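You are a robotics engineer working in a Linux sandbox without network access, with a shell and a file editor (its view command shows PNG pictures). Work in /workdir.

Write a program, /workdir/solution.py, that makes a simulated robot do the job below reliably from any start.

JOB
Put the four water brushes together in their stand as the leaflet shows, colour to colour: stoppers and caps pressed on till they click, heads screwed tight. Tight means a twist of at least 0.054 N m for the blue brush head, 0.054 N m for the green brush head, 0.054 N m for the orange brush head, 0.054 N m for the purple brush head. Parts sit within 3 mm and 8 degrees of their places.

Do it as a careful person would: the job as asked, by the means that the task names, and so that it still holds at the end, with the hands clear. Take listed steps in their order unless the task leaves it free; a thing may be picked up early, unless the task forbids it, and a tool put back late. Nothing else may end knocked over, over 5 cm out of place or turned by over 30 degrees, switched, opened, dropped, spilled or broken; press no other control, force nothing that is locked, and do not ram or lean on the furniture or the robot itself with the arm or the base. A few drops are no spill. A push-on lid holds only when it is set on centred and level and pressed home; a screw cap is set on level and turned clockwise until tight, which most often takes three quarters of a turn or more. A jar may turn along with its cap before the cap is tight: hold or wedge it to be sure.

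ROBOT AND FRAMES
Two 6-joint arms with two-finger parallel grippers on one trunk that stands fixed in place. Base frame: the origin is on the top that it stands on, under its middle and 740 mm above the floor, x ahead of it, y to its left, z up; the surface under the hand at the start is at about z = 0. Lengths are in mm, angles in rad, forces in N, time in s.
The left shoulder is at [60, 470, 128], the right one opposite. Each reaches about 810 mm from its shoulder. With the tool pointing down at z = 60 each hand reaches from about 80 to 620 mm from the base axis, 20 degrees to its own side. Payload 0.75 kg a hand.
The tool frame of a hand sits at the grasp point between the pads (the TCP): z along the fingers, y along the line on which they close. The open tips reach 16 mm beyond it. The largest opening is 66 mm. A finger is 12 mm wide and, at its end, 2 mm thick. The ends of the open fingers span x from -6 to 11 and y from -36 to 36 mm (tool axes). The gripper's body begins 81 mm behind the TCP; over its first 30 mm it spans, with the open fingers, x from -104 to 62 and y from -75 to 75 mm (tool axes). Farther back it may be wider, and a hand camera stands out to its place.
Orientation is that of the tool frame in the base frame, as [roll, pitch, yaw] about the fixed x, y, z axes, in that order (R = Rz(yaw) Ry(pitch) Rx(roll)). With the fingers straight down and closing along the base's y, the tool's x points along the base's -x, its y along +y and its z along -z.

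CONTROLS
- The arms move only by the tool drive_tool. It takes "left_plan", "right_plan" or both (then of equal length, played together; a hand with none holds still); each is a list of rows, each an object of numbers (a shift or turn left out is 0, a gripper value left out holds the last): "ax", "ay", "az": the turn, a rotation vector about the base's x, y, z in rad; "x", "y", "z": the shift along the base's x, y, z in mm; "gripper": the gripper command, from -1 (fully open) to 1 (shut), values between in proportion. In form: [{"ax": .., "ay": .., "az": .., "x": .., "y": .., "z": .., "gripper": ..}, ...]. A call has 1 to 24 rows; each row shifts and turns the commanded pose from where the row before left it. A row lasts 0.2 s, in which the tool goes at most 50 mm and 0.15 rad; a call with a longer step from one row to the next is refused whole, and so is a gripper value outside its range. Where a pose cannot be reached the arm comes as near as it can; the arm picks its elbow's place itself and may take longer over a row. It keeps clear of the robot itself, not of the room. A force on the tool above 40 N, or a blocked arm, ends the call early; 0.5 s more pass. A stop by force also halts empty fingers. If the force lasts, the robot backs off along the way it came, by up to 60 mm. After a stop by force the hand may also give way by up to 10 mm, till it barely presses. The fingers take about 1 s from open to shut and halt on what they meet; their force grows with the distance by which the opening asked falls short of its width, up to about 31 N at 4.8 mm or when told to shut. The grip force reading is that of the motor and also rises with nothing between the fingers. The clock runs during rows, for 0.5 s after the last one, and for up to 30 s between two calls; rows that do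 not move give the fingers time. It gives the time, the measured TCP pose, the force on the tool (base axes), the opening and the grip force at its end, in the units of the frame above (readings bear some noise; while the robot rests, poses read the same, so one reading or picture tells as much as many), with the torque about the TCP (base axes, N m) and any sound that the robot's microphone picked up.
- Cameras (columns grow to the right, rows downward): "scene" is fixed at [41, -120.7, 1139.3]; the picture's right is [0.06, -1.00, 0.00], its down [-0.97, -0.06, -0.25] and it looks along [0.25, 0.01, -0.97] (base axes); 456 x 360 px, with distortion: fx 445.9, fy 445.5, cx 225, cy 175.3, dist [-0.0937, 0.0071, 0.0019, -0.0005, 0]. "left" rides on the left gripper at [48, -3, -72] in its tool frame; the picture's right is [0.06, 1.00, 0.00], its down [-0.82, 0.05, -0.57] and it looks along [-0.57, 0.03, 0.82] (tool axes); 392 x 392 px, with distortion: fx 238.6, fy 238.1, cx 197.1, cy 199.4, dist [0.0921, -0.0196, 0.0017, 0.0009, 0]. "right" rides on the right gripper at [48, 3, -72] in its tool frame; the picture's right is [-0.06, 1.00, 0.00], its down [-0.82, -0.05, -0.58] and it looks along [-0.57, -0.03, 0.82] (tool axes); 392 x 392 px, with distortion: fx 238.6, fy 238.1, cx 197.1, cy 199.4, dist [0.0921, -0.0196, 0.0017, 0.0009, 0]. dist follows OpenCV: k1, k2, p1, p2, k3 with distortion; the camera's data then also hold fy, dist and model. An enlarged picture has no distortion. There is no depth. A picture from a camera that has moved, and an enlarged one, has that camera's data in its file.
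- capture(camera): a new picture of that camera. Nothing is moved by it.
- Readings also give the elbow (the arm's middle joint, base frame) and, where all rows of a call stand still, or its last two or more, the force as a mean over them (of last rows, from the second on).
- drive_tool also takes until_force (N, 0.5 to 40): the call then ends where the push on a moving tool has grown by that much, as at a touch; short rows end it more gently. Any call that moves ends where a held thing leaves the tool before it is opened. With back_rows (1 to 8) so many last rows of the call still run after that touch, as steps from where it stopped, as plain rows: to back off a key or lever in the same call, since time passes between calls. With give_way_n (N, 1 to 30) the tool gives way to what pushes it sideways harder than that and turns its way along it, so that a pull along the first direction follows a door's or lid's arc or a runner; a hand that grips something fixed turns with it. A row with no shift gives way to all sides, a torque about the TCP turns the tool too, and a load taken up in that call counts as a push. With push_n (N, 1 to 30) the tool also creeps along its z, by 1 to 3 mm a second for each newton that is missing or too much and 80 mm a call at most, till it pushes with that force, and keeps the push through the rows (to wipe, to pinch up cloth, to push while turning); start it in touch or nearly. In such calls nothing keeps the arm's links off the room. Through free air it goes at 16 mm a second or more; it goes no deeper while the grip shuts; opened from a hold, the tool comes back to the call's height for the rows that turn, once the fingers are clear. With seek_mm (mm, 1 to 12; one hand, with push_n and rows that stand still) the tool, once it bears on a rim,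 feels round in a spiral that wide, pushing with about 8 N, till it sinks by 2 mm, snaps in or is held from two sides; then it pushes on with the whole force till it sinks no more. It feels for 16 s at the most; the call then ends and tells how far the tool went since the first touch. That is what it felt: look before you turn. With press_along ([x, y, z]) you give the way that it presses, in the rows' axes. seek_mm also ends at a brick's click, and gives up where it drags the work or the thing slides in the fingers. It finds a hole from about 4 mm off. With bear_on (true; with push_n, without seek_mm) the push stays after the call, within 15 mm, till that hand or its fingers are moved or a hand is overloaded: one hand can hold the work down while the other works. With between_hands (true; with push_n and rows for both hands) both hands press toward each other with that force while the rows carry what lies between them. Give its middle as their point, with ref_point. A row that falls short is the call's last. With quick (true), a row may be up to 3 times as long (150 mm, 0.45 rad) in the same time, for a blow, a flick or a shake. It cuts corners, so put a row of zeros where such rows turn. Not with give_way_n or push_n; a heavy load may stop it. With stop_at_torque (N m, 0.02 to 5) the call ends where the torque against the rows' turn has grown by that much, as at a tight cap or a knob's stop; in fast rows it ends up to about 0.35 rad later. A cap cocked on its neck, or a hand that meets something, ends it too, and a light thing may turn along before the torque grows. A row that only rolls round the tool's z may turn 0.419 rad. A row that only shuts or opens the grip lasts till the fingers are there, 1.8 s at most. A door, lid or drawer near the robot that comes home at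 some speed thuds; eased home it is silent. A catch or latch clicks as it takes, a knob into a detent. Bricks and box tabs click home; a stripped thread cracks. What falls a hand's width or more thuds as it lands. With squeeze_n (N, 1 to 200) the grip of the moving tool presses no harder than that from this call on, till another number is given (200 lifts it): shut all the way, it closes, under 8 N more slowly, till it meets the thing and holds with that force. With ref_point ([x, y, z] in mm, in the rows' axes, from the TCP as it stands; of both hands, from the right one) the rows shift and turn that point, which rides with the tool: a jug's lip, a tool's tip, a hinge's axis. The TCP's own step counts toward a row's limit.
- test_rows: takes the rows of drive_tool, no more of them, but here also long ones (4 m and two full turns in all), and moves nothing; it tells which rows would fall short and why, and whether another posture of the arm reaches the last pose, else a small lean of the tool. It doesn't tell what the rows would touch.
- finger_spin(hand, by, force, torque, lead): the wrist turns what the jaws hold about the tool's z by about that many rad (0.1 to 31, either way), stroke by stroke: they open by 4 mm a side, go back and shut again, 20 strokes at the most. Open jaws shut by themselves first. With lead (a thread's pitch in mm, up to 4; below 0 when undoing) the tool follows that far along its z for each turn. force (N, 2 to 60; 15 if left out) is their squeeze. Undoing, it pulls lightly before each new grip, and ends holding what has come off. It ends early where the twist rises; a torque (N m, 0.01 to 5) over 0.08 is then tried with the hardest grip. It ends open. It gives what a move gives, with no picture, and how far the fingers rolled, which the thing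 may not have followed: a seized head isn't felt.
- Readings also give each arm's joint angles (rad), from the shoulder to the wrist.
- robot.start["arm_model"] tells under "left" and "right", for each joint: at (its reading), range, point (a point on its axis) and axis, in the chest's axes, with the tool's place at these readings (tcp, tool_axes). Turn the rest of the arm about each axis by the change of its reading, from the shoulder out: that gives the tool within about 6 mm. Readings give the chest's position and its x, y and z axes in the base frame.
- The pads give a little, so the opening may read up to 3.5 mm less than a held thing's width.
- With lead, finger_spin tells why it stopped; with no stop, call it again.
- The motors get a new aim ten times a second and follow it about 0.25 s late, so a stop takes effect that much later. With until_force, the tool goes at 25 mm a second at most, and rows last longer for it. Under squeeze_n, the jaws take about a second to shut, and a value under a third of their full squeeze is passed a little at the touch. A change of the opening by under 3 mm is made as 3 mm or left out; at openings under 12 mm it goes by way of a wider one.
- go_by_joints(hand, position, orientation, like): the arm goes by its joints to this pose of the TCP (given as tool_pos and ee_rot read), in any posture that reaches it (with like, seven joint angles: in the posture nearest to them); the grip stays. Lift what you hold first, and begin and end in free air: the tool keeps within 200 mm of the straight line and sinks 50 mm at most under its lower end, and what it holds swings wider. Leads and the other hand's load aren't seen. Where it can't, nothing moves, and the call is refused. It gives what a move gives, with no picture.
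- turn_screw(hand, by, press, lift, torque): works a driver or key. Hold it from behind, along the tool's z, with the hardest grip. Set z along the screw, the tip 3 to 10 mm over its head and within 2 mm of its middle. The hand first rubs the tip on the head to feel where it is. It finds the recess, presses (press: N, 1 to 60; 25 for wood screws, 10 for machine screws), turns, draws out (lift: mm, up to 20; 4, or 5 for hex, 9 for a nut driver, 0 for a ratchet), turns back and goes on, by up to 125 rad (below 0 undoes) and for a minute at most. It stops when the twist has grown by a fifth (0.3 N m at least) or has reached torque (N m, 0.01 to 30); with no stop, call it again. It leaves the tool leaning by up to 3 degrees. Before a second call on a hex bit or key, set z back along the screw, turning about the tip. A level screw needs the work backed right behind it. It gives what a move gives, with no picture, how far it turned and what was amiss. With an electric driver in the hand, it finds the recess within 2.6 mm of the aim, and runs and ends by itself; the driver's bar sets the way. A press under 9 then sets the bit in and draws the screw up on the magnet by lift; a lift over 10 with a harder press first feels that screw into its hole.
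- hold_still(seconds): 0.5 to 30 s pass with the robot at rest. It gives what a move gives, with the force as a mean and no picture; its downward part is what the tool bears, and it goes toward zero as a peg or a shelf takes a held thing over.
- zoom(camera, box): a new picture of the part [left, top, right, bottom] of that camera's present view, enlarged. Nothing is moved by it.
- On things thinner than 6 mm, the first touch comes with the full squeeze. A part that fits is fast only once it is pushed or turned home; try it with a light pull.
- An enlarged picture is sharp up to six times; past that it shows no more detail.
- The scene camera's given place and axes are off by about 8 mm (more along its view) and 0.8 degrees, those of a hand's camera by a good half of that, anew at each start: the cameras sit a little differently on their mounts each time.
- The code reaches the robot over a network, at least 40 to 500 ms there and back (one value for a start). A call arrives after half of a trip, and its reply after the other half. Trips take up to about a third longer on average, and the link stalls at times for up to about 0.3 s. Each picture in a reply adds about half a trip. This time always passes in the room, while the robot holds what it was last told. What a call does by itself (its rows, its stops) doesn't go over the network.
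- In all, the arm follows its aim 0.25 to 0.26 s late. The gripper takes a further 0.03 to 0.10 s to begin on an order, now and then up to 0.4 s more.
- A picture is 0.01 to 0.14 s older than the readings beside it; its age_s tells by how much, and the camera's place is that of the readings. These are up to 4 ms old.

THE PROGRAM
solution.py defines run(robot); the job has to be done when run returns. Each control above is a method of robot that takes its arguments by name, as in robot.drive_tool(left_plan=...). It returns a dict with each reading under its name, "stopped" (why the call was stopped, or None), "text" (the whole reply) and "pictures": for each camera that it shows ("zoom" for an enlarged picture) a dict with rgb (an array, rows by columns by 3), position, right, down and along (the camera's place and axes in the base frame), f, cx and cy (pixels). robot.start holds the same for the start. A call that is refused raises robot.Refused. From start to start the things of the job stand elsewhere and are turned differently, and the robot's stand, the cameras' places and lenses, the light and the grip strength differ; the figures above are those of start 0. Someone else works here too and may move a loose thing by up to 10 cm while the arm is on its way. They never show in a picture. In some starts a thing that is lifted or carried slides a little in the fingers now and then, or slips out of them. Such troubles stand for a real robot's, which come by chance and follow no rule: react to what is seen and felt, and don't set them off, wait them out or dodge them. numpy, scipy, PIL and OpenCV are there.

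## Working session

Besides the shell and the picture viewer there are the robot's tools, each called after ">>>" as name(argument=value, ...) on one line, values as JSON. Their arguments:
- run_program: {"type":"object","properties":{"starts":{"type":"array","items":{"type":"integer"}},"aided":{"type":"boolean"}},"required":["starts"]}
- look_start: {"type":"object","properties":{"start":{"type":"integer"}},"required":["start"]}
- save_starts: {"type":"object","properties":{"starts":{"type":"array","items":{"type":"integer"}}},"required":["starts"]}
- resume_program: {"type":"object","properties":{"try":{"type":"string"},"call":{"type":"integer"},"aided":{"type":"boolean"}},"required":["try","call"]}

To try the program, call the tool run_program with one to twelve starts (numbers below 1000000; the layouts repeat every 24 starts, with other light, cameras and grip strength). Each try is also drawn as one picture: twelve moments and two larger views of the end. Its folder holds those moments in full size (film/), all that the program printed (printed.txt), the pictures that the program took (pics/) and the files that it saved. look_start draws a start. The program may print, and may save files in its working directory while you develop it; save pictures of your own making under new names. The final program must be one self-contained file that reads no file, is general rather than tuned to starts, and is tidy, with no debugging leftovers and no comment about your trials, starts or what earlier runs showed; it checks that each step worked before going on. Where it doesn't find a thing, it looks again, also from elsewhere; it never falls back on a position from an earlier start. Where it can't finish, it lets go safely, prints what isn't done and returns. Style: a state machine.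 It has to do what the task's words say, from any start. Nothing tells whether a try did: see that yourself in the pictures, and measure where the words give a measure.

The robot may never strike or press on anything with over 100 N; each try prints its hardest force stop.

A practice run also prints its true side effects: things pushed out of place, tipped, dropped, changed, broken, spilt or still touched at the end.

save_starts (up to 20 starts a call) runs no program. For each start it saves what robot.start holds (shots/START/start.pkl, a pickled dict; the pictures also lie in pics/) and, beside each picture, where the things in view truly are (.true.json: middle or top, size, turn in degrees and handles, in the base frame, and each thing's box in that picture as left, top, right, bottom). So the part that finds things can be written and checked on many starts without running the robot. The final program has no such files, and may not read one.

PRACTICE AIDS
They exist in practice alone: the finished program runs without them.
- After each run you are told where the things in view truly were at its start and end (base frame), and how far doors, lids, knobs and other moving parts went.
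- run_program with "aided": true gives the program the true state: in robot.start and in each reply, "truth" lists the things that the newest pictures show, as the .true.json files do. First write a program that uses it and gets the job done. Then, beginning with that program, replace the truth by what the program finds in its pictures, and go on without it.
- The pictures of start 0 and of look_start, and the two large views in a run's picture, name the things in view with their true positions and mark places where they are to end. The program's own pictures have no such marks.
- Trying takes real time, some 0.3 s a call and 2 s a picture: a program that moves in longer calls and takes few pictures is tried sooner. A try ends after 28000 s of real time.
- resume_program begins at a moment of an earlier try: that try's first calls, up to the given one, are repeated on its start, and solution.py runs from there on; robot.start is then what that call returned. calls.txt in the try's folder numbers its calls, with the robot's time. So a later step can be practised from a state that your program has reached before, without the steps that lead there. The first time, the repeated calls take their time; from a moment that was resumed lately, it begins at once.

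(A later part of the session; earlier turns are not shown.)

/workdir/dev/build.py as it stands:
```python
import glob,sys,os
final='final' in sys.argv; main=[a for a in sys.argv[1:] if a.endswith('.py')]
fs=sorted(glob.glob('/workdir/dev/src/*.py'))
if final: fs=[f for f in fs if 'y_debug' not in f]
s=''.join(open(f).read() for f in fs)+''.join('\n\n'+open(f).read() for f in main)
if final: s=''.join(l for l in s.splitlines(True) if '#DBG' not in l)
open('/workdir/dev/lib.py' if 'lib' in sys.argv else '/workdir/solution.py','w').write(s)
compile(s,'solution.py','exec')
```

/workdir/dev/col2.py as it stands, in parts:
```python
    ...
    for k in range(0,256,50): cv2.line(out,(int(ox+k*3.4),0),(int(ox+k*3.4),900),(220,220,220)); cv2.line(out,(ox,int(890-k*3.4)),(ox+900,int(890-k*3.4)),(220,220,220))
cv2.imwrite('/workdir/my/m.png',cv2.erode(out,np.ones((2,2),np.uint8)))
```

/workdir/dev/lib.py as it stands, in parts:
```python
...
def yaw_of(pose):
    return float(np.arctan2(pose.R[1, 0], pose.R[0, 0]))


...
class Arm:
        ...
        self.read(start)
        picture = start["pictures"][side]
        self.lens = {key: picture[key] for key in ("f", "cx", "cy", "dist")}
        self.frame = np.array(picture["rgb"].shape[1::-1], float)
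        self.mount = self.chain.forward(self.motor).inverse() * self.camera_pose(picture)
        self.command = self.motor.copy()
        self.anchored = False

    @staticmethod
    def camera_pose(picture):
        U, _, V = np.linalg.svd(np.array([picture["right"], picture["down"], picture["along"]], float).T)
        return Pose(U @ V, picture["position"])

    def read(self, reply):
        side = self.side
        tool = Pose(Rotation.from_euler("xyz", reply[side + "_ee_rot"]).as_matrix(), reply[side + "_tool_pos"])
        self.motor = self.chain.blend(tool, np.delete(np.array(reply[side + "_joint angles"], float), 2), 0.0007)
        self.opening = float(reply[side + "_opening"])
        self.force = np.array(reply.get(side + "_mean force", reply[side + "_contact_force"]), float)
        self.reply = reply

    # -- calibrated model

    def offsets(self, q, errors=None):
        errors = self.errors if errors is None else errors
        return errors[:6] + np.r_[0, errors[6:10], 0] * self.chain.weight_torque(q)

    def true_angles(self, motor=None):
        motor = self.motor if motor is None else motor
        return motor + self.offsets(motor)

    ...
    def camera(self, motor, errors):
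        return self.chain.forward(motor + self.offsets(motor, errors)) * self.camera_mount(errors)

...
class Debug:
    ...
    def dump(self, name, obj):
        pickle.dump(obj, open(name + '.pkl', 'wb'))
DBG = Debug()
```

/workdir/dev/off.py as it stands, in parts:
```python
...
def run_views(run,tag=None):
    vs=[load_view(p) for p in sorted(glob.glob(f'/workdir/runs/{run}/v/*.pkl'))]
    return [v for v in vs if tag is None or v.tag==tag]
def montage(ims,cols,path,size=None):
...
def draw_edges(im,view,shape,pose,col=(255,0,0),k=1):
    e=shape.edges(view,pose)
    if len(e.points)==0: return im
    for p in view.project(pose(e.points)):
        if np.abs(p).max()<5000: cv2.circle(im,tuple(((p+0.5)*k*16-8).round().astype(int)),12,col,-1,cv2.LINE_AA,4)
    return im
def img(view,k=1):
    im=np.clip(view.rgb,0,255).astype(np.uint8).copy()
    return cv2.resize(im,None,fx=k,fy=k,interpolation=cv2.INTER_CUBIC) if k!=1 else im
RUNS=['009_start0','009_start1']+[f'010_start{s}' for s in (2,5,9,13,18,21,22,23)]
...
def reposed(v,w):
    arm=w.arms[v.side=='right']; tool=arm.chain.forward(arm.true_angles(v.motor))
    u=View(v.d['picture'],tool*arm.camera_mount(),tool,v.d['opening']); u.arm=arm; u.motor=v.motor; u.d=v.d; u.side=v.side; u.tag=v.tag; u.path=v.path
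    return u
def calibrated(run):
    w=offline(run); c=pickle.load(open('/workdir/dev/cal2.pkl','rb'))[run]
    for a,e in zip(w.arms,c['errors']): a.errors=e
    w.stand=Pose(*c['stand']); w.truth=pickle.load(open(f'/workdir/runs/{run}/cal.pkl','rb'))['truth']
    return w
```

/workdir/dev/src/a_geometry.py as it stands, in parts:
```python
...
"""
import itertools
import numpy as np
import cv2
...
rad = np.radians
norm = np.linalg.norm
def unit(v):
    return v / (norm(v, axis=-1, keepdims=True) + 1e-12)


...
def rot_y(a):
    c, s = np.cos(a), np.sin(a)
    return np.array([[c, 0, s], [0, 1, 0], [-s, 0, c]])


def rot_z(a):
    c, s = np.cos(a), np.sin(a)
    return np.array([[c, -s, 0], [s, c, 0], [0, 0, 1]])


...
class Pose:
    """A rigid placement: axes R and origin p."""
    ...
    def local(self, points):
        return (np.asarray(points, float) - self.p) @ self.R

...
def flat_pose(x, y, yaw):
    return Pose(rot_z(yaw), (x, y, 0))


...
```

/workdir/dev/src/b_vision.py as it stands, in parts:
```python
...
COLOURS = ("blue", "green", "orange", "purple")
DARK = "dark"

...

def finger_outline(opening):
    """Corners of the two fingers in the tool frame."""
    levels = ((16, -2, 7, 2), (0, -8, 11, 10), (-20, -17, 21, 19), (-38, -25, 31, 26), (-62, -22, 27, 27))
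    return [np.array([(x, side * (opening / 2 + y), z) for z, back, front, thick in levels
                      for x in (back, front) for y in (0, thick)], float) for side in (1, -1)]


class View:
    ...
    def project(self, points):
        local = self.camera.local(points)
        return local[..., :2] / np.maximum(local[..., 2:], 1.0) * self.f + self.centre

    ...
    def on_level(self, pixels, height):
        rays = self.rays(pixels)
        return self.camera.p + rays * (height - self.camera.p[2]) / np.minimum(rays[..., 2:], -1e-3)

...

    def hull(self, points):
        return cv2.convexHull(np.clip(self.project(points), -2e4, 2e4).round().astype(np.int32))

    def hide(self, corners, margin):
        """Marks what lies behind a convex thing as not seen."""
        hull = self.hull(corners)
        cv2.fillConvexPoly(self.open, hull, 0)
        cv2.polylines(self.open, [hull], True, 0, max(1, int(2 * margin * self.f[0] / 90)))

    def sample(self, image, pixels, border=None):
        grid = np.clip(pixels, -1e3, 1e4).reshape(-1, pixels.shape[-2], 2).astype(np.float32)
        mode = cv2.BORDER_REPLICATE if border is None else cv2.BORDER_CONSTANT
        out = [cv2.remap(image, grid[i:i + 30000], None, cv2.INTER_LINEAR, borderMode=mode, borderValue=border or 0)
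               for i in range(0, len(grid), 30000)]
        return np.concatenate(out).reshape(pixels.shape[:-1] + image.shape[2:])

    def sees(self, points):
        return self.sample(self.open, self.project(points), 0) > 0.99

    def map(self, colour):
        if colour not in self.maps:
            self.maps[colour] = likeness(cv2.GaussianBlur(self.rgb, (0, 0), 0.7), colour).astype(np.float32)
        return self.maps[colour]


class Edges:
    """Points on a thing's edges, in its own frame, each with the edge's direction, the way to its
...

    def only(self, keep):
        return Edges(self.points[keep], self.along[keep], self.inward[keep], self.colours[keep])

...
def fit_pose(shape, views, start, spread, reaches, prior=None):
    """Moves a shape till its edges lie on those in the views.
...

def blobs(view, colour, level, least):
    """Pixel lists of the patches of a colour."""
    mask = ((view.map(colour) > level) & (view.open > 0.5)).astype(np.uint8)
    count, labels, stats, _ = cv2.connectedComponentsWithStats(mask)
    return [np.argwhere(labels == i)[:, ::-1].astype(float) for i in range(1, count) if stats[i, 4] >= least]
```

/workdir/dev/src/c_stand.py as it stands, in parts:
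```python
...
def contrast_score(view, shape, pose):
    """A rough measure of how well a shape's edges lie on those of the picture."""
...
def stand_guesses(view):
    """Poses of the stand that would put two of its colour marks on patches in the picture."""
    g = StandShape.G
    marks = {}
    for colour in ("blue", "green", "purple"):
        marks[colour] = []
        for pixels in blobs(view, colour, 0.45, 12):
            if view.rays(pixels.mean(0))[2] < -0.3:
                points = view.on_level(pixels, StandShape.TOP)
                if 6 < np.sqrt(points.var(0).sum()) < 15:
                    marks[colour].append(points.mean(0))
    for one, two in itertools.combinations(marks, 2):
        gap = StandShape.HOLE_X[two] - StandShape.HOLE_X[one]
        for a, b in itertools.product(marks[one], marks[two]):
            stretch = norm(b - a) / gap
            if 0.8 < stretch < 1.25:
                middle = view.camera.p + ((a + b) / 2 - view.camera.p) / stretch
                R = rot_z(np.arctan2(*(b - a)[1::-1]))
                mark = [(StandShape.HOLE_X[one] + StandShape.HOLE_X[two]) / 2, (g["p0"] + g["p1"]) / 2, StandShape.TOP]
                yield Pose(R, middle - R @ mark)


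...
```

```bash
cd /workdir; python3 - <<'EOF'
p='dev/src/b_vision.py'; s=open(p).read()
a=s.index('DARK = "dark"'); b=s.index('def finger_outline')
s=s[:a]+'''DARK, LIGHT, PAPER = "dark", "light", "paper"


def likeness(rgb, colour):
    """How much pixels look like a colour: about 0 for wood and 1 for the colour itself."""
    r, g, b = (np.log(rgb[..., i] + 10.0) for i in range(3))
    if colour == "blue":
        value = np.minimum(0.35 - 1.2 * (r - g), 0.45 - 1.2 * (g - b))
    elif colour == "green":
        value = np.minimum(0.27 - 1.05 * (r - g), 0.1 + 1.5 * (g - b))
    elif colour == "purple":
        value = np.minimum(0.35 - 0.97 * (g - b), 0.1 + 1.7 * (r - g))
    elif colour == "orange":
        value = np.minimum((0.62 * rgb[..., 0] - rgb[..., 2] - 12) / 55, 4 * (r - g))
    elif colour == PAPER:
        value = np.minimum(1.3 - 3.5 * np.abs(r - g) - 1.2 * np.abs(g - b - 0.1), 1.5 * (g - 3.9))
    else:
        return r * (-0.8 if colour == DARK else 1.6)
    return np.clip(value, -0.1, 1.2)


'''+s[b:]
s=s.replace('''    def sample(self, image''','''    def without(self, things, margin=0.7):
        """A copy in which what lies behind the given convex things is not seen."""
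        view = copy.copy(self)
        view.open = self.open.copy()
        for corners in things:
            view.hide(corners, margin)
        return view

    def sample(self, image''')
s=s.replace('''        hull = self.hull(corners)
        cv2.fillConvexPoly(self.open, hull, 0)
        cv2.polylines(self.open, [hull], True, 0, max(1, int(2 * margin * self.f[0] / 90)))
''','''        depth = self.camera.local(corners)[:, 2]
        if depth.max() > 20:
            hull = self.hull(corners)
            cv2.fillConvexPoly(self.open, hull, 0)
            cv2.polylines(self.open, [hull], True, 0, max(1, int(2 * margin * self.f[0] / max(depth.mean(), 60))))
''')
s=s.replace('''    def hull(self, points):
        return cv2.convexHull(np.clip(self.project(points), -2e4, 2e4).round().astype(np.int32))
''','''    def hull(self, points):
        """The outline of a convex thing, cut off just ahead of the camera."""
        depth = self.camera.local(points)[:, 2] - 15
        front, back = points[depth > 0], points[depth <= 0]
        t = (depth[depth > 0, None] / (depth[depth > 0, None] - depth[depth <= 0]))[..., None]
        cuts = (front[:, None] * (1 - t) + back * t).reshape(-1, 3)
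        return cv2.convexHull(np.clip(self.project(np.vstack([front, cuts])), -3e4, 3e4).round().astype(np.int32))
''')
s=s.replace('''def blobs(view, colour, level, least):
    """Pixel lists of the patches of a colour."""
    mask = ((view.map(colour) > level) & (view.open > 0.5)).astype(np.uint8)
    count, labels, stats, _ = cv2.connectedComponentsWithStats(mask)
''','''def blobs(mask, least):
    """Pixel lists of the patches in a mask."""
    count, labels, stats, _ = cv2.connectedComponentsWithStats(mask.astype(np.uint8))
''')
s=s.replace('''    def only(self, keep):''','''    @staticmethod
    def joined(many):
        return Edges(*(np.concatenate([getattr(e, name) for e in many]) for name in ("points", "along", "inward", "colours")))

    @staticmethod
    def line(a, b, inward, colour, n):
        a, b = np.array(a, float), np.array(b, float)
        return Edges(np.linspace(a, b, n + 2)[1:-1], [unit(b - a)] * n, [inward] * n, [colour] * n)

    @staticmethod
    def circle(centre, radius, colour, n, inward=None):
        out = np.array([rot_z(a) @ X for a in np.arange(n) * 2 * np.pi / n])
        return Edges(centre + radius * out, np.cross(Z, out), -out if inward is None else [inward] * n, [colour] * n)

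    def only(self, keep):''')
open(p,'w').write(s)
p='dev/src/c_stand.py'; s=open(p).read()
s=s.replace("blobs(view, colour, 0.45, 12)","blobs((view.map(colour) > 0.5) & (view.open > 0.5), 12)")
open(p,'w').write(s)
p='dev/src/a_geometry.py'; s=open(p).read()
s=s.replace("import itertools\n","import copy\nimport itertools\n")
open(p,'w').write(s)
EOF
cat > dev/src/d_parts.py <<'EOF'


# ---------------------------------------------------------------- the parts

KINDS = ("barrel", "stopper", "head", "cap")


def ring(height, half_x, half_y=None, corner=None):
    """Points round a circle, or round a rectangle with rounded corners."""
    half_y, corner = half_y or half_x, corner or half_x
    angles = (np.arange(40) + 0.5) * np.pi / 20
    c, s = np.cos(angles), np.sin(angles)
    return np.column_stack([np.sign(c) * (half_x - corner) + corner * c,
                            np.sign(s) * (half_y - corner) + corner * s, np.full(40, float(height))])


def depth_in(polygon, pixels):
    """How far pixels lie inside a convex polygon."""
    side = np.roll(polygon, -1, 0) - polygon
    normals = unit(np.column_stack([-side[:, 1], side[:, 0]]))
    normals *= np.sign(((polygon.mean(0) - polygon) * normals).sum())
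    return ((pixels[:, None] - polygon) * normals).sum(2).min(1)


class Part:
    """A part of a brush. Its z runs from the bottom up, as it stands in the finished brush."""
    TIP = {"blue": (1.9, 56), "green": (2.7, 59), "orange": (3.0, 62), "purple": (3.6, 63)}
    G = dict(bx=10.5, by=8.0, bc=4.0, bl=87.0, bn=97.0, nr=6.2, e0=2.0, e1=2.0, e2=2.0, e3=2.0, sr=6.0, sn=4.0, s9=9.0, sl=18.0,
             hr=9.75, h26=26.0, hc=6.7, h34=34.0, h44=44.0, cr=9.0, c0=10.0, c1=32.5, cl=45.4)  #DBG

    def __init__(self, kind, colour, g=None):
        self.kind, self.colour, self.name = kind, colour, f"{colour} {kind}"
        self.pose = None
        self.grip = None
        self.placed = False
        g = g or self.G
        tip, tuft = self.TIP[colour]
        bx, by, bc = g["bx"], g["by"], g["bc"]
        # Convex coloured pieces as rings; seams where the colour ends on the surface; solid drums.
        pieces, seams, drums = {
            "barrel": ([[(0, bx - g["e0"], by - g["e0"], bc - 1), (g["e1"], bx, by, bc), (g["bl"] - g["e3"], bx, by, bc), (g["bl"], bx - g["e2"], by - g["e2"], bc - 1)],
                        [(g["bl"], g["nr"]), (g["bn"], g["nr"])]], [],
                       [(2.8, 0, 87, 8.4), (-2.8, 0, 87, 8.4), (0, 87, 97, 6.3)]),
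            "stopper": ([[(0, 2.9), (2, g["sn"]), (g["s9"], g["sn"])], [(g["s9"], g["sr"]), (g["sl"] - 1, g["sr"]), (g["sl"], g["sr"] - 1)]], [],
                        [(0, 0, 9, 4), (0, 9, 18, 6)]),
            "head": ([[(0, g["hr"] - 0.35), (2, g["hr"]), (g["h26"] - 2, g["hr"]), (g["h26"], g["hr"] - 0.55)], [(g["h26"], g["hc"]), (g["h34"], g["hc"]), (g["h44"], tip)]], [],
                     [(0, 0, 26, 9.75), (0, 26, 39, 6.7), (0, 39, tuft, tip + 0.5)]),
            "cap": ([[(0, g["cr"]), (g["c0"], g["cr"])], [(g["c1"], g["cr"]), (g["cl"] - 2.1, g["cr"]), (g["cl"], g["cr"] - 1.4)]], [(g["c0"], -Z), (g["c1"], Z)],
                    [(0, 0, 45.4, 9)])}[kind]
        self.pieces = [np.vstack([ring(*r) for r in piece]) for piece in pieces]
        self.seams = [Edges.circle(height * Z, g["cr"], colour, 28, inward) for height, inward in seams]
        self.drums = np.array(drums, float)
        self.length = self.drums[:, 2].max()
        self.radius = {"barrel": 10.5, "stopper": 6.0, "head": 9.75, "cap": 9.0}[kind]
        self.middle = {"barrel": 44.0, "stopper": 12.0, "head": 15.0, "cap": 23.0}[kind]
        self.lowest = -np.inf

    def width_at(self, heights):
        """Half the width of the coloured pieces; 0 where there are none."""
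        found = np.zeros_like(heights)
        for piece in self.pieces:
            rings = piece.reshape(-1, 40, 3)
            found = np.maximum(found, np.interp(heights, rings[:, 0, 2], rings[:, 0, 0], 0, 0))
        return found

    def edges(self, view, pose):
        """The outline of the coloured pieces, as a camera sees it."""
        scale = view.scale(pose(self.middle * Z))
        pixels = [view.project(pose(piece)) for piece in self.pieces]
        orders = [cv2.convexHull(p.astype(np.float32), returnPoints=False)[:, 0] for p in pixels]
        found = []
        for i, (piece, order) in enumerate(zip(self.pieces, orders)):
            a, b = piece[order], piece[np.roll(order, -1)]
            lengths = norm(pixels[i][np.roll(order, -1)] - pixels[i][order], axis=1)
            total = np.cumsum(lengths)
            at = np.linspace(0, total[-1], int(np.clip(total[-1] / 3, 10, 40 + total[-1] / scale / 2.5)), endpoint=False)
            k = np.searchsorted(total, at, "right")
            points = b[k] + (a[k] - b[k]) * ((total[k] - at) / lengths[k])[:, None]
            keep = depth_in(pixels[1 - i][orders[1 - i]], view.project(pose(points))) < -0.5 * scale
            for seam in self.seams:
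                keep &= np.abs(points[:, 2] - seam.points[0, 2]) > 0.5
            found.append(Edges(points, unit(b - a)[k], piece.mean(0) - points, [self.colour] * len(k)).only(keep))
        eye = pose.local(view.camera.p)
        found += [seam.only((unit(eye - seam.points) * unit(seam.points * [1, 1, 0])).sum(1) > 0.35) for seam in self.seams]
        edges = Edges.joined(found)
        return edges.only(pose(edges.points)[:, 2] > self.lowest)

    def corners(self, pose=None):
        """Its convex pieces, in place."""
        return [(pose or self.pose)(piece[::2]) for piece in self.pieces]

    def ends(self, pose=None):
        return (pose or self.pose)([0 * Z, self.length * Z])

    def centre(self, pose=None):
        return (pose or self.pose)(self.middle * Z)

    def rods(self):
        return [(self.pose([x, 0, low]), self.pose([x, 0, high]), r) for x, low, high, r in self.drums]

    def balls(self, pose):
        """Balls (x, y, z, radius) that fill it."""
        rows = []
        for x, low, high, r in self.drums:
            end = min(r, (high - low) / 2)
            rows += [(*pose([x, 0, z]), r) for z in np.linspace(low + end, high - end, 1 + int((high - low) / r / 1.5))]
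        return np.array(rows)

    def lying(self, centre, yaw):
        """Its pose when it lies with its middle at a point, its y upward."""
        R = rot_z(yaw) @ np.column_stack([Y, Z, X])
        return Pose(R, centre - R @ Z * self.middle)

    def flipped(self, pose):
        """The pose with top and bottom of the coloured pieces exchanged."""
        return pose * Pose(rot_y(np.pi), self.pieces[1][:, 2].max() * Z)

    def match(self, view, image, centres, yaws):
        """For lying poses (centres by yaws), the area in mm2 by which the part's colour outweighs its lack."""
        step = {"barrel": 4.0, "stopper": 1.8}.get(self.kind, 2.8)
        s, w = (a.ravel() for a in np.meshgrid(np.arange(step / 2, self.length, step), step * np.arange(-3, 4)))
        cover = np.clip((self.width_at(s) - np.abs(w)) / step + 0.5, 0, 1) * (self.width_at(s) > 0)
        if self.kind == "cap":
            cover -= 0.3 * (np.abs(s - 21.3) < 5) * (np.abs(w) < 7)
        s, w, cover = s[cover != 0] - self.middle, w[cover != 0], cover[cover != 0]
        axes = np.column_stack([np.cos(yaws), np.sin(yaws), 0 * yaws])
        sides = unit(np.cross(axes, centres.mean(0) - view.camera.p))
        offsets = s[:, None] * axes[:, None] + w[:, None] * sides[:, None]
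        return view.sample(image, view.project(centres[:, None, None] + offsets), 0) @ cover * step ** 2


LYING_SPREAD = (15, 10, 15, 0.25, 0.4, 0.02)


def fit_either_way(part, views, pose, spread, reaches):
    """Fits a part as it is expected to lie and the other way round; returns the better fit."""
    starts = [pose] + ([part.flipped(pose)] if part.kind != "head" else [])
    return max((fit_pose(part, views, start, spread, reaches) for start in starts), key=lambda fit: fit.share)


def spot_parts(view, parts, height=9.0):
    """The given parts of one colour as far as they lie in a view: (part, fit, share in sight) each."""
    colour, found = parts[0].colour, []
    value, seen = view.map(colour), view.open > 0.5
    if not seen.any():
        return found
    ground = float(np.median(value[seen]))
    mask = (value > (ground + 0.3 if colour == "orange" else 0.5)) & seen
    for _ in range(10):
        patches = blobs(cv2.morphologyEx(mask.astype(np.uint8), cv2.MORPH_OPEN, np.ones((3, 3))), 12)
        if not patches:
            break
        pixels = max(patches, key=len)
        columns, rows = pixels.astype(int).T
        level = min(np.percentile(value[rows, columns], 60), 1.0)
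        image = (np.clip((value - ground) / (level - ground), 0, 1) - 0.4) * view.open
        points = view.on_level(pixels, height)
        cells = np.unique(np.round(points / [2.5, 2.5, height]), axis=0) * [2.5, 2.5, height]
        cells = cells[::1 + len(cells) // 250]
        options = []
        for part in parts:
            yaws = rad(np.arange(0, 360, {"barrel": 7.5, "stopper": 20}.get(part.kind, 12)))
            shift = 16 * np.column_stack([np.cos(yaws), np.sin(yaws), 0 * yaws]) * (part.kind == "cap")
            scores = np.hstack([part.match(view, image, cells - s, yaws[k:k + 1]) for k, s in enumerate(shift)])
            i, k = np.unravel_index(np.argmax(scores), scores.shape)
            options.append((scores[i, k], part, part.lying(cells[i] - shift[k], yaws[k])))
        score, part, pose = max(options, key=lambda option: option[0])
        fit = fit_either_way(part, [view], pose, LYING_SPREAD, (4, 3, 2, 1.5, 1))
        in_sight = float(view.sees(np.vstack(part.corners(fit.pose))[None]).mean())
        fit.score = score
        found.append((part, fit, in_sight))
        rest = view.without(part.corners(fit.pose if fit.share > 0.5 else pose), 3).open > 0.5
        if rest[rows, columns].mean() > 0.8 or fit.share < 0.4:
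            rest[rows, columns] = False
        mask &= rest
        value = np.where(rest, value, ground).astype(np.float32)
    return found
EOF
python3 dev/build.py lib; cd dev; cat > sv1.py <<'EOF'
from off import *
np.set_printoptions(precision=1,suppress=True,linewidth=260,floatmode='fixed')
T=pickle.load(open('truth24.pkl','rb'))
def box(pose,lo,hi): return pose(list(itertools.product(*zip(lo,hi))))
for r in sys.argv[1:]:
    w=calibrated(r); ims=[]; tr={**T[int(r.split('start')[1])],**w.truth}; t0=time.time()
    for k,v in enumerate(run_views(r,'survey')):
        v=reposed(v,w); lf=tr['leaflet']; L=flat_pose(*lf['centre'][:2],rad(lf['yaw']+90))
        v=v.without([box(w.stand,(-120,-34,0),(120,26,46)),L([(x,y,z) for x,z in((-96,0),(96,0),(0,265)) for y in(-210,210)]),box(Pose(),(0,420,0),(700,900,60))],2)
        im=img(v)
        for c in COLOURS:
            for part,fit,sight in spot_parts(v,[Part(kd,c) for kd in KINDS]):
                n=f'{c} '+('' if part.kind=='stopper' else 'brush ')+part.kind; cen=part.ends(fit.pose).mean(0)
                err=cen-tr[n]['centre'] if n in tr else np.zeros(3)
                ok=fit.share>0.6 and sight>0.9
                if (ok and norm(err[:2])>9) or (not ok and sight>0.9 and fit.score>40): print(r,k,'OK ' if ok else 'rej',part.name,round(fit.score),round(fit.share,2),fit.count,round(sight,2),err)
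                if ok and norm(err[:2])<9: tr[n].setdefault('got',[]).append(err)
                draw_edges(im,v,part,fit.pose,(255,255,255) if ok else (255,0,0))
        ims.append(im)
    print(r,'time',round(time.time()-t0),'missing',[n for n in tr if any(k in n for k in KINDS) and 'got' not in tr[n]],'z err',np.array([e[2] for n in tr for e in tr[n].get('got',[])]).std())
    montage(ims,4,'/workdir/my/m.png',392)
EOF
python3 sv1.py 009_start0 009_start1 010_start2 010_start5 010_start9 010_start13 010_start18 010_start21 010_start22 010_start23
```

```text
Traceback (most recent call last):
  File "/workdir/dev/sv1.py", line 8, in <module>
    v=reposed(v,w); lf=tr['leaflet']; L=flat_pose(*lf['centre'][:2],rad(lf['yaw']+90))
                       ~~^^^^^^^^^^^
KeyError: 'leaflet'
```

```bash
cd /workdir; cat > dev/src/d2_furniture.py <<'EOF'


# ---------------------------------------------------------------- the peg board and the leaflet

class BoardShape:
    """The peg board. Its x runs along the row of holes, which is at -y."""
    TOP = 14.0
    G = dict(hx=95.0, y0=-80.0, y1=80.0, pitch=48.0, row=-55.0, hr=4.6)  #DBG

    def __init__(self, g=None):
        g = self.g = g or self.G
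        self.holes = np.array([(k * g["pitch"], g["row"], self.TOP) for k in (-1.5, -0.5, 0.5, 1.5)])
        corners = np.array([(-g["hx"], g["y0"], self.TOP), (g["hx"], g["y0"], self.TOP), (g["hx"], g["y1"], self.TOP), (-g["hx"], g["y1"], self.TOP)])
        sides = [Edges.line(a, b, np.cross(Z, unit(b - a)), LIGHT, 16) for a, b in zip(corners, np.roll(corners, -1, 0))]
        self.all = Edges.joined(sides + [Edges.circle(hole, g["hr"], DARK, 8) for hole in self.holes])
        self.pegs = np.array([(x, y, 0) for x in self.holes[:, 0] for y in (0, 55)])

    def edges(self, view, pose):
        return self.all

    def guesses(self, view):
        """Poses that would put two of its holes on dark spots in a picture."""
        dark = view.map(DARK)
        spots = []
        for pixels in blobs((dark - cv2.blur(dark, (25, 25)) > 0.3) & (view.open > 0.5), 20):
            points = view.on_level(pixels, self.TOP)
            spread = np.sqrt(np.linalg.eigvalsh(np.cov(points[:, :2].T)))
            if 1.3 < spread[0] and spread[1] < 3.2:
                spots.append(points.mean(0))
        for a, b in itertools.permutations(spots, 2):
            R = rot_z(np.arctan2(*(b - a)[1::-1]))
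            for one, two in itertools.combinations(self.holes, 2):
                if abs(norm(b - a) / norm(two - one) - 1) < 0.06:
                    yield Pose(R, (a + b) / 2 - R @ (one + two) / 2)

    def find(self, views):
        guesses = [pose for view in views for pose in self.guesses(view)]
        if not guesses:
            return None
        pose = max(guesses, key=lambda pose: sum(contrast_score(view, self, pose) for view in views))
        fit = fit_pose(self, views, pose, (10, 10, 1.5, 0.004, 0.004, 0.1), (5, 4, 3, 2, 2))
        return fit if fit.share > 0.3 else None


class LeafletShape:
    """The leaflet's front. Its frame is at the middle of its foot, with x towards its back."""
    HALF, HEIGHT, LEAN = 210.0, 266.0, rad(20)

    def __init__(self):
        up = rot_y(self.LEAN) @ Z
        self.all = Edges.joined([Edges.line(-self.HALF * Y + up, self.HALF * Y + up, up, PAPER, 30)] +
                                [Edges.line(s * self.HALF * Y, s * self.HALF * Y + 110 * up, -s * Y, PAPER, 6) for s in (1, -1)])
        depth = self.HEIGHT * np.tan(self.LEAN)
        self.corners = np.array([(x, y, z) for x, z in ((0, 0), (2 * depth, 0), (depth, self.HEIGHT)) for y in (-self.HALF, self.HALF)])

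    def edges(self, view, pose):
        return self.all

    def find(self, views):
        shifts = np.array(list(itertools.product(np.arange(400, 620, 4.0), np.arange(-120, 121, 6.0), [0])))
        best = (0, None)
        views = [view for view in views if (view.map(PAPER) * view.open > 0.6).mean() > 0.01]
        for yaw in rad(np.arange(-10, 10.1, 1.25)):
            score = np.zeros(len(shifts))
            sides = [shifts[:, None] + (self.all.points + gap * self.all.inward) @ rot_z(yaw).T for gap in (5, -6)]
            for view in views:
                inner, outer = (view.project(points) for points in sides)
                seen = view.sample(view.open, inner, 0) * view.sample(view.open, outer, 0)
                score += (seen * (view.sample(view.map(PAPER), inner) - view.sample(view.map(PAPER), outer))).sum(1)
            best = max(best, (score.max(), Pose(rot_z(yaw), shifts[score.argmax()])), key=lambda item: item[0])
        if best[1] is None:
            return None
        fit = fit_pose(self, views, best[1], (10, 10, 0.1, 0.001, 0.001, 0.05), (7, 5, 3, 3))
        return fit if fit.count > 15 else None
EOF
python3 dev/build.py lib; cd dev; cat > sv0.py <<'EOF'
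from off import *
np.set_printoptions(precision=1,suppress=True,linewidth=260,floatmode='fixed')
T=pickle.load(open('truth24.pkl','rb'))
ims=[]; out={}
for r in RUNS:
    w=calibrated(r); tr={**T[int(r.split('start')[1])],**w.truth}; t0=time.time()
    vs=[reposed(v,w) for v in run_views(r,'survey')]
    L=LeafletShape(); f=L.find(vs); t1=time.time(); B=BoardShape(); b=B.find(vs)
    print(r,'leaf',f and (f.pose([96.5,0,0]),np.degrees(yaw_of(f.pose)).round(1)-90,round(f.share,2),f.count),tr.get('leaflet',{}).get('centre'),tr.get('leaflet',{}).get('yaw'),'board',b and (b.pose.p,np.degrees(yaw_of(b.pose)).round(1),round(b.share,2),b.count),tr.get('peg board',{}).get('centre'),round(t1-t0,1),round(time.time()-t1,1))
    out[r]=(f.pose.R,f.pose.p,b.pose.R,b.pose.p)
    v=max(vs,key=lambda v:v.sees(b.pose(B.all.points)[None]).sum()); im=draw_edges(draw_edges(img(v),v,B,b.pose),v,L,f.pose)
    for p in v.project(b.pose(B.pegs+[0,0,21])): cv2.circle(im,tuple(p.round().astype(int)),1,(0,0,255),-1)
    ims.append(im)
pickle.dump(out,open('furn.pkl','wb'))
montage(ims,5,'/workdir/my/m.png',392)
EOF
python3 sv0.py
```

```text
009_start0 leaf (array([595.9, -28.3,   0.0]), np.float64(-89.3), 0.6, 45) None None board (array([ 337.1, -326.2,   -0.5]), np.float64(-90.5), 0.56, 126) None 1.4 0.2
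009_start1 leaf (array([599.4,  70.0,   0.0]), np.float64(-93.1), 0.68, 50) None None board (array([ 336.3, -276.1,    0.0]), np.float64(-89.9), 0.57, 133) None 1.7 0.2
010_start2 leaf (array([623.1, -64.5,   0.0]), np.float64(-90.8), 0.68, 53) None None board (array([ 344.2, -275.8,    1.3]), np.float64(-89.6), 0.87, 204) None 1.0 0.2
010_start5 leaf (array([599.6,  50.0,   0.0]), np.float64(-90.5), 0.88, 58) None None board (array([ 332.8, -276.8,    1.2]), np.float64(-90.5), 0.7, 178) None 1.5 0.2
010_start9 leaf (array([538.1,  17.8,   0.0]), np.float64(-93.3), 0.72, 60) [538.0, 20.0, 133.0] -93.0 board (array([ 287.8, -276.1,   -1.1]), np.float64(-90.2), 0.8, 210) [290.0, -275.0, 11.0] 1.4 0.2
010_start13 leaf (array([624.2, -29.3,   0.0]), np.float64(-89.0), 0.51, 39) [619.0, -16.0, 133.0] -88.0 board (array([ 337.8, -278.6,    0.1]), np.float64(-91.1), 0.82, 191) [340.0, -275.0, 11.0] 1.4 0.2
010_start18 leaf (array([569.1,  44.1,   0.0]), np.float64(-87.9), 0.43, 36) None None board (array([ 328.5, -267.6,    1.2]), np.float64(-88.1), 0.58, 130) None 1.9 0.2
010_start21 leaf (array([615.4, -38.9,   0.0]), np.float64(-85.1), 0.79, 58) [614.0, -38.0, 133.0] -85.0 board (array([ 352.1, -265.8,    0.9]), np.float64(-94.0), 0.74, 168) [353.0, -266.0, 11.0] 1.8 0.2
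010_start22 leaf (array([ 613.4, -102.7,    0.0]), np.float64(-85.6), 0.52, 29) None None board (array([ 344.3, -323.2,   -0.1]), np.float64(-90.0), 0.65, 174) None 1.2 0.1
010_start23 leaf (array([598.0, -51.6,   0.0]), np.float64(-89.0), 0.81, 54) None None board (array([ 339.0, -273.0,    2.1]), np.float64(-90.0), 0.67, 165) None 1.9 0.1
```

View /workdir/my/m.png

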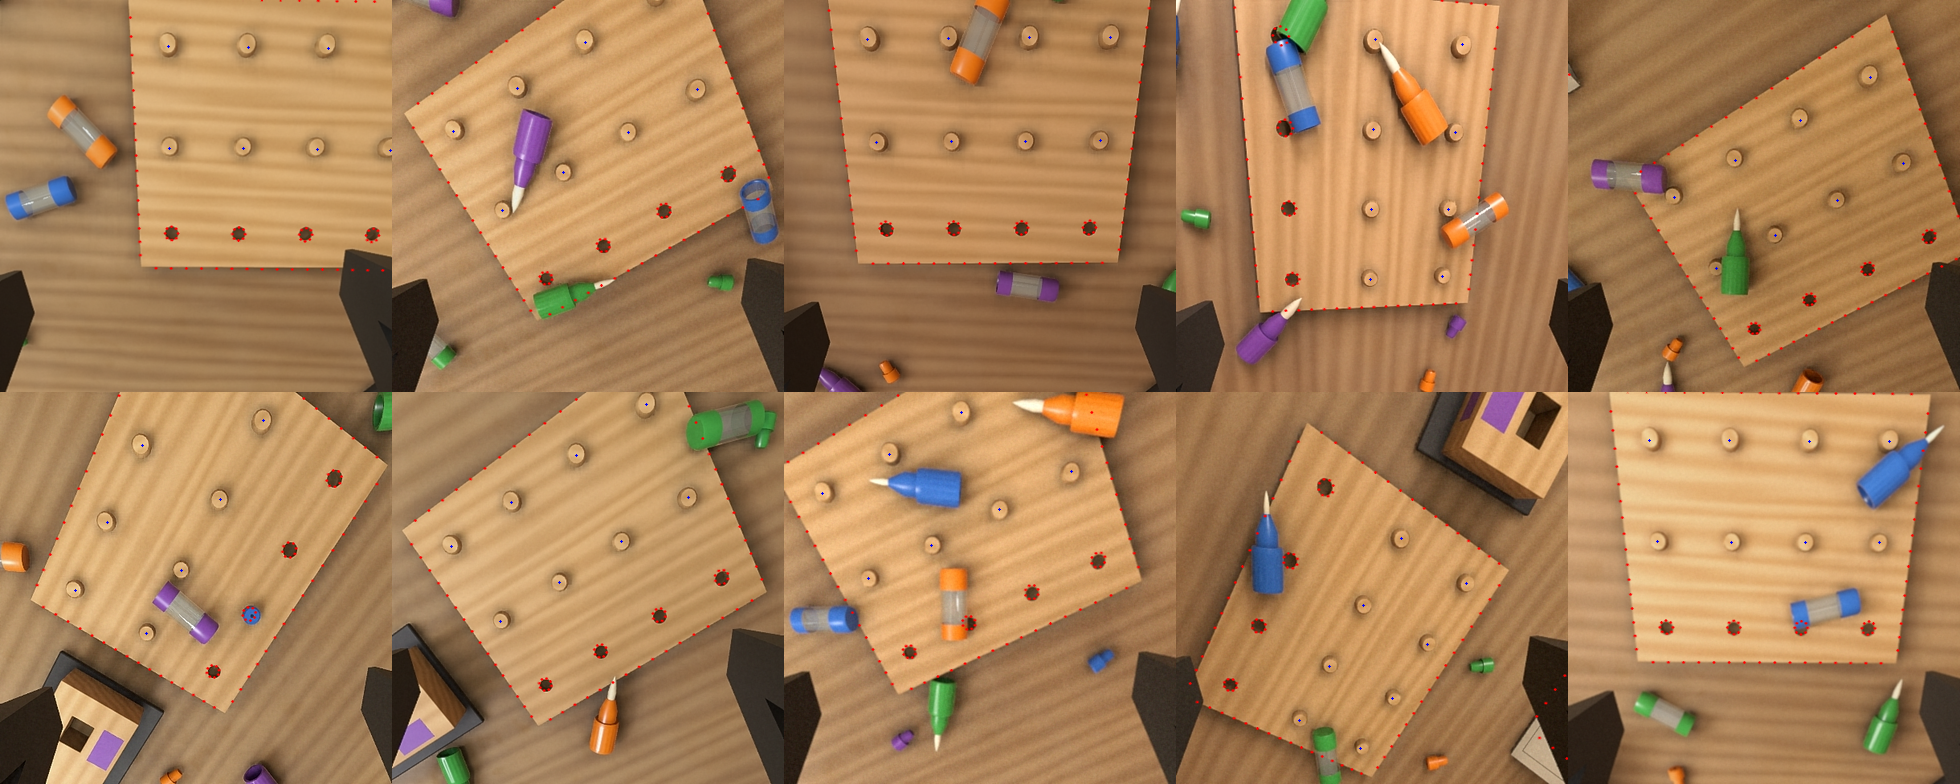

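```bash
cd /workdir; sed -i 's/s \* self.HALF \* Y + 110 \* up, -s \* Y, PAPER, 6)/s * self.HALF * Y + 50 * up, -s * Y, PAPER, 9)/' dev/src/d2_furniture.py; python3 dev/build.py lib; cd dev; python3 sv0.py | cut -c1-125; python3 - <<'EOF'
s=open('sv1.py').read()
s=s.replace("lf=tr['leaflet']; L=flat_pose(*lf['centre'][:2],rad(lf['yaw']+90))","F=pickle.load(open('furn.pkl','rb'))[r]; L=Pose(*F[:2])").replace("L([(x,y,z) for x,z in((-96,0),(96,0),(0,265)) for y in(-210,210)])","L(LeafletShape().corners)")
open('sv1.py','w').write(s)
EOF
python3 sv1.py 009_start0 009_start1 010_start2 010_start5 010_start9 010_start13 010_start18 010_start21 010_start22 010_start23
```

```text
009_start0 leaf (array([595.9, -29.5,   0.0]), np.float64(-89.3), 0.63, 53) None None board (array([ 337.1, -326.2,   -0.5]),
009_start1 leaf (array([599.5,  72.0,   0.0]), np.float64(-93.0), 0.67, 58) None None board (array([ 336.3, -276.1,    0.0]),
010_start2 leaf (array([623.1, -64.5,   0.0]), np.float64(-90.8), 0.61, 59) None None board (array([ 344.2, -275.8,    1.3]),
010_start5 leaf (array([599.6,  49.7,   0.0]), np.float64(-90.5), 0.86, 63) None None board (array([ 332.8, -276.8,    1.2]),
010_start9 leaf (array([538.1,  17.8,   0.0]), np.float64(-93.3), 0.74, 68) [538.0, 20.0, 133.0] -93.0 board (array([ 287.8, 
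010_start13 leaf (array([624.1, -23.9,   0.0]), np.float64(-89.0), 0.5, 42) [619.0, -16.0, 133.0] -88.0 board (array([ 337.8,
010_start18 leaf (array([569.1,  44.5,   0.0]), np.float64(-87.9), 0.46, 44) None None board (array([ 328.5, -267.6,    1.2])
010_start21 leaf (array([615.4, -38.7,   0.0]), np.float64(-85.1), 0.73, 62) [614.0, -38.0, 133.0] -85.0 board (array([ 352.1
010_start22 leaf (array([ 613.7, -116.6,    0.0]), np.float64(-85.3), 0.36, 23) None None board (array([ 344.3, -323.2,   -0.
010_start23 leaf (array([598.0, -51.4,   0.0]), np.float64(-88.9), 0.7, 56) None None board (array([ 339.0, -273.0,    2.1]),Traceback (most recent call last):
  File "/workdir/dev/sv1.py", line 17, in <module>
    if ok and norm(err[:2])<9: tr[n].setdefault('got',[]).append(err)
                               ~~^^^
KeyError: 'purple brush cap'
```

```bash
cd /workdir/dev; sed -i "s/tr\[n\].setdefault('got'/tr.setdefault(n,dict(centre=cen)).setdefault('got'/" sv1.py; python3 sv1.py 009_start0 009_start1 010_start2 010_start5 010_start9 010_start13 010_start18 010_start21 010_start23 010_start22
```

```text
009_start0 time 5 missing [] z err 4.088702216679147
009_start1 13 rej blue stopper 46 0.36 8 1.0 [62.3  4.8  1.7]
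009_start1 time 4 missing [] z err 3.908164380919676
010_start2 4 OK  blue barrel 936 0.96 95 1.0 [ 10.5  -4.6 -15.8]
010_start2 7 rej orange cap 62 0.0 0 1.0 [-81.8  56.1 -14.0]
010_start2 time 5 missing [] z err 6.645292142120407
010_start5 1 OK  green barrel 967 0.93 84 1.0 [-10.3  -3.2 -14.1]
010_start5 12 OK  orange stopper 89 0.96 24 1.0 [-9.9 -0.6 -3.0]
010_start5 13 OK  purple head 394 0.93 54 1.0 [-9.0 -0.2 -0.1]
010_start5 time 5 missing [] z err 3.901430934371446
010_start9 8 rej orange head 244 0.29 15 0.94 [59.9 -8.8  5.2]
010_start9 9 rej orange barrel 398 0.37 46 1.0 [ -25.3 -409.5   -6.1]
010_start9 9 rej orange head 73 0.17 12 1.0 [60.3 -8.8 -0.7]
010_start9 time 4 missing ['green brush barrel'] z err 3.7775170002608913
010_start13 0 OK  green barrel 907 0.86 104 1.0 [ 14.1  -1.8 -15.0]
010_start13 2 OK  blue barrel 869 0.9 82 1.0 [  4.0  -8.7 -17.7]
010_start13 4 OK  blue stopper 84 0.64 14 1.0 [-22.5 223.5  -3.9]
010_start13 4 OK  green cap 168 0.96 43 0.95 [ 6.9 -7.6 -3.4]
010_start13 time 4 missing ['green brush barrel', 'blue stopper'] z err 2.992884318167113
010_start18 time 4 missing ['green brush barrel', 'green stopper'] z err 3.154258699868828
010_start21 7 rej orange head 117 0.0 0 1.0 [-80.1 166.5 -22.4]
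010_start21 10 rej blue head 137 0.35 18 1.0 [-32.8 108.2 -22.9]
010_start21 time 4 missing [] z err 4.879088295096179
010_start23 0 rej orange stopper 52 0.43 10 1.0 [261.6 373.6   3.0]
010_start23 0 rej orange stopper 41 0.42 11 1.0 [244.0 377.1   1.3]
010_start23 1 rej orange barrel 237 0.29 35 1.0 [12.7 24.6  2.3]
010_start23 3 rej orange barrel 1102 0.0 0 0.97 [-364.5  -48.5    1.0]
010_start23 3 rej orange cap 75 0.27 15 1.0 [-332.5  164.1    4.2]
010_start23 3 rej orange cap 68 0.23 13 1.0 [-338.5  251.7    2.3]
010_start23 5 rej orange head 82 0.32 18 1.0 [-37.2 176.1   6.4]
010_start23 7 rej orange cap 47 0.12 7 1.0 [-143.2 -126.7    2.3]
010_start23 7 rej orange stopper 56 0.0 0 1.0 [187.3  -8.9   2.0]
010_start23 13 OK  blue cap 147 0.83 44 1.0 [ -3.3  13.5 -18.0]
010_start23 time 5 missing ['orange brush barrel'] z err 4.325332282751099
010_start22 3 OK  blue barrel 849 0.83 85 1.0 [  2.0  10.5 -30.0]
010_start22 time 4 missing [] z err 5.235344973695788
```

View /workdir/my/m.png

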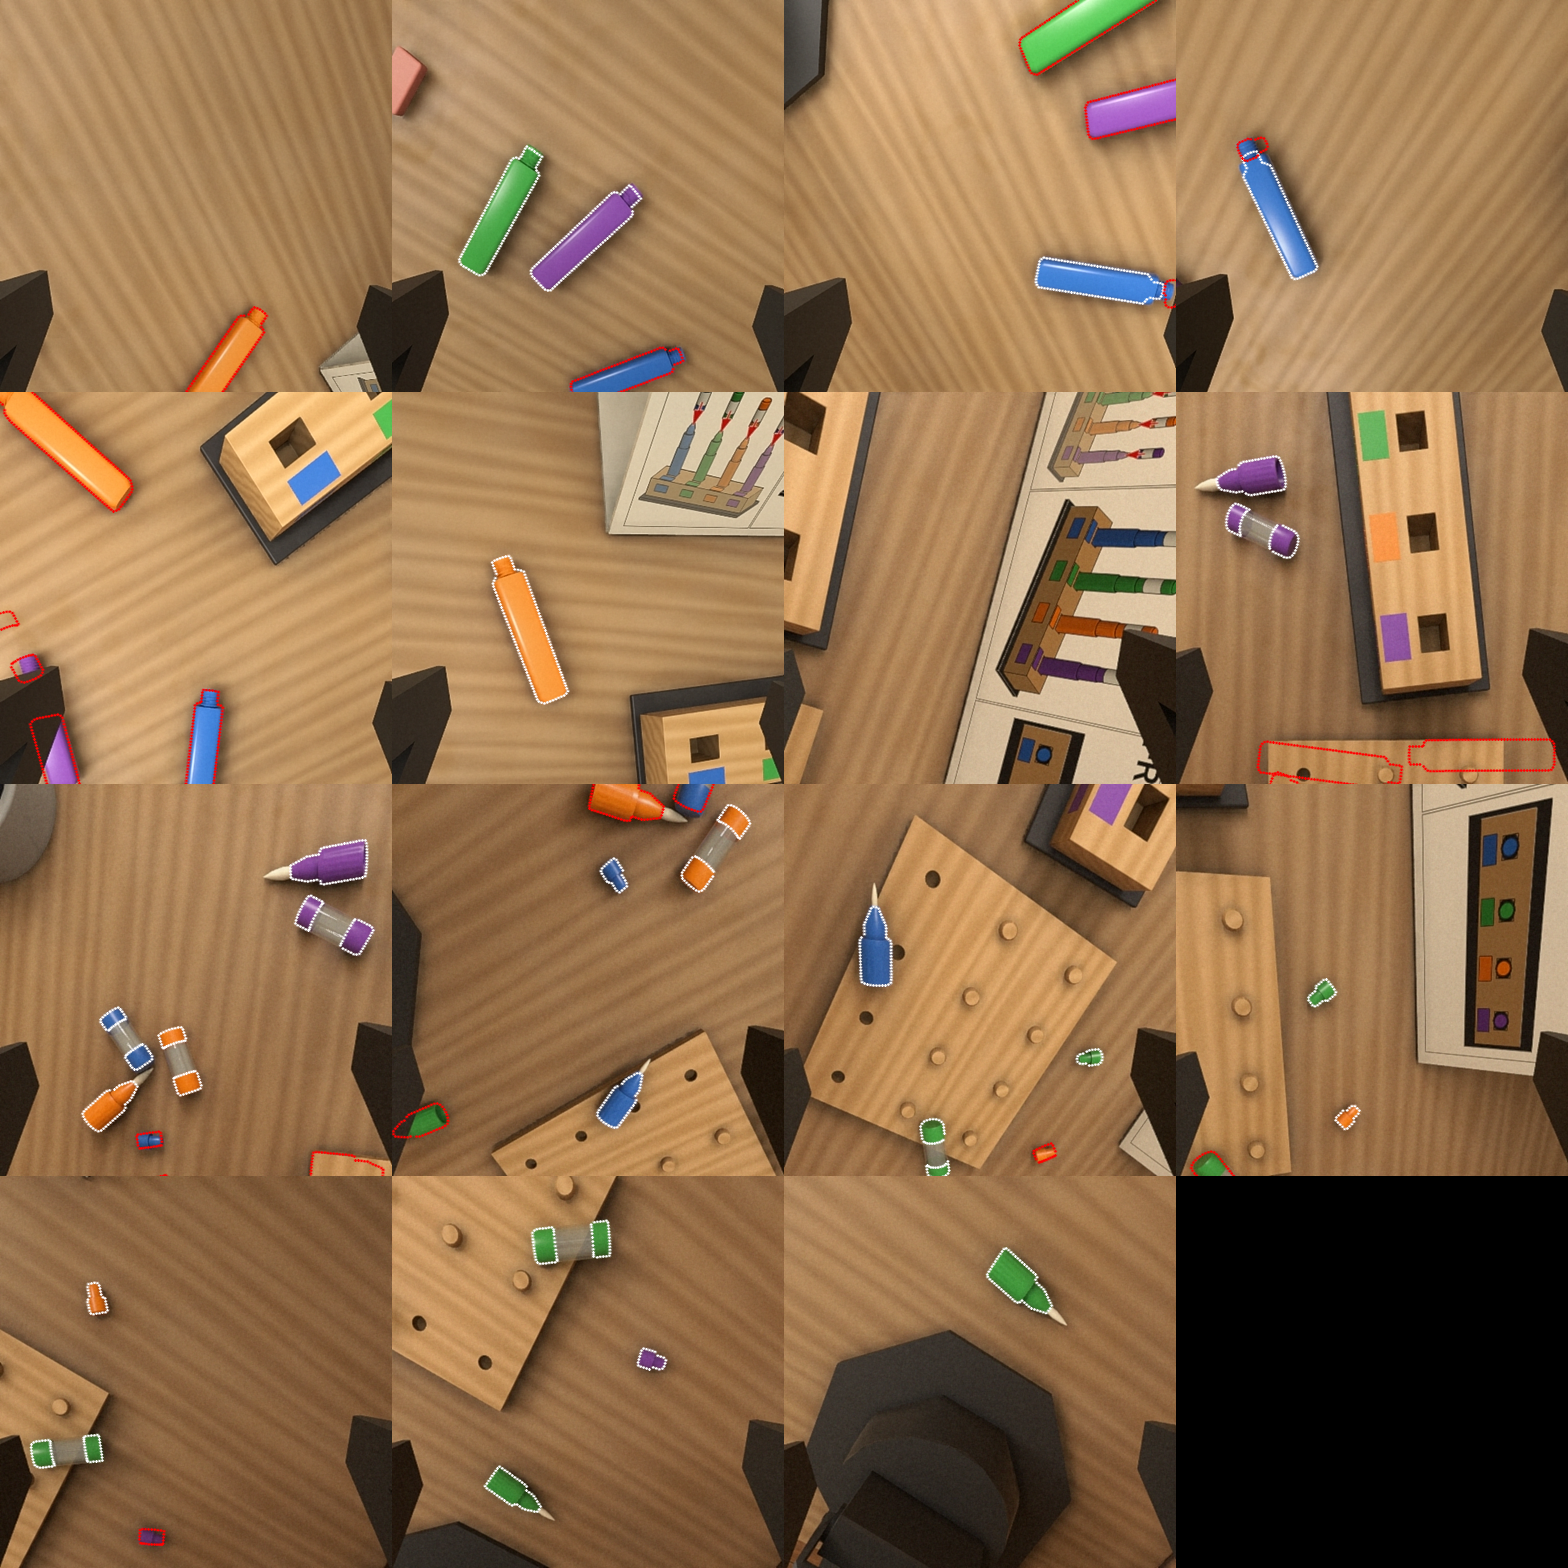

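```bash
cd /workdir/dev; python3 - <<'EOF'
from off import *
vs=run_views('010_start23','survey'); vs=[vs[i] for i in(0,1,4,5)]; c=run_views('010_start23','cal')[0]; vs.append(c)
def alt(v):
    rgb=cv2.GaussianBlur(v.rgb,(0,0),0.8); r,g,b=rgb[...,0],rgb[...,1],rgb[...,2]
    return ((g-b)-0.2*r-3)/30+((r-g)-0.2*r)/90
print(vs[2].rgb[120,70],vs[2].rgb[150,105],vs[2].rgb[150,150],vs[2].rgb[150,70],vs[3].rgb[300,100],vs[3].rgb[300,140],vs[3].rgb[270,350])
montage([v.rgb for v in vs]+[v.map('orange')*300+60 for v in vs]+[alt(v)*150+80 for v in vs],5,'/workdir/my/m.png',330)
EOF
```

```text
[253. 220. 139.] [252. 163.  70.] [228. 172. 122.] [255. 255. 245.] [255. 224. 145.] [216. 163. 113.] [255. 210. 123.]
```

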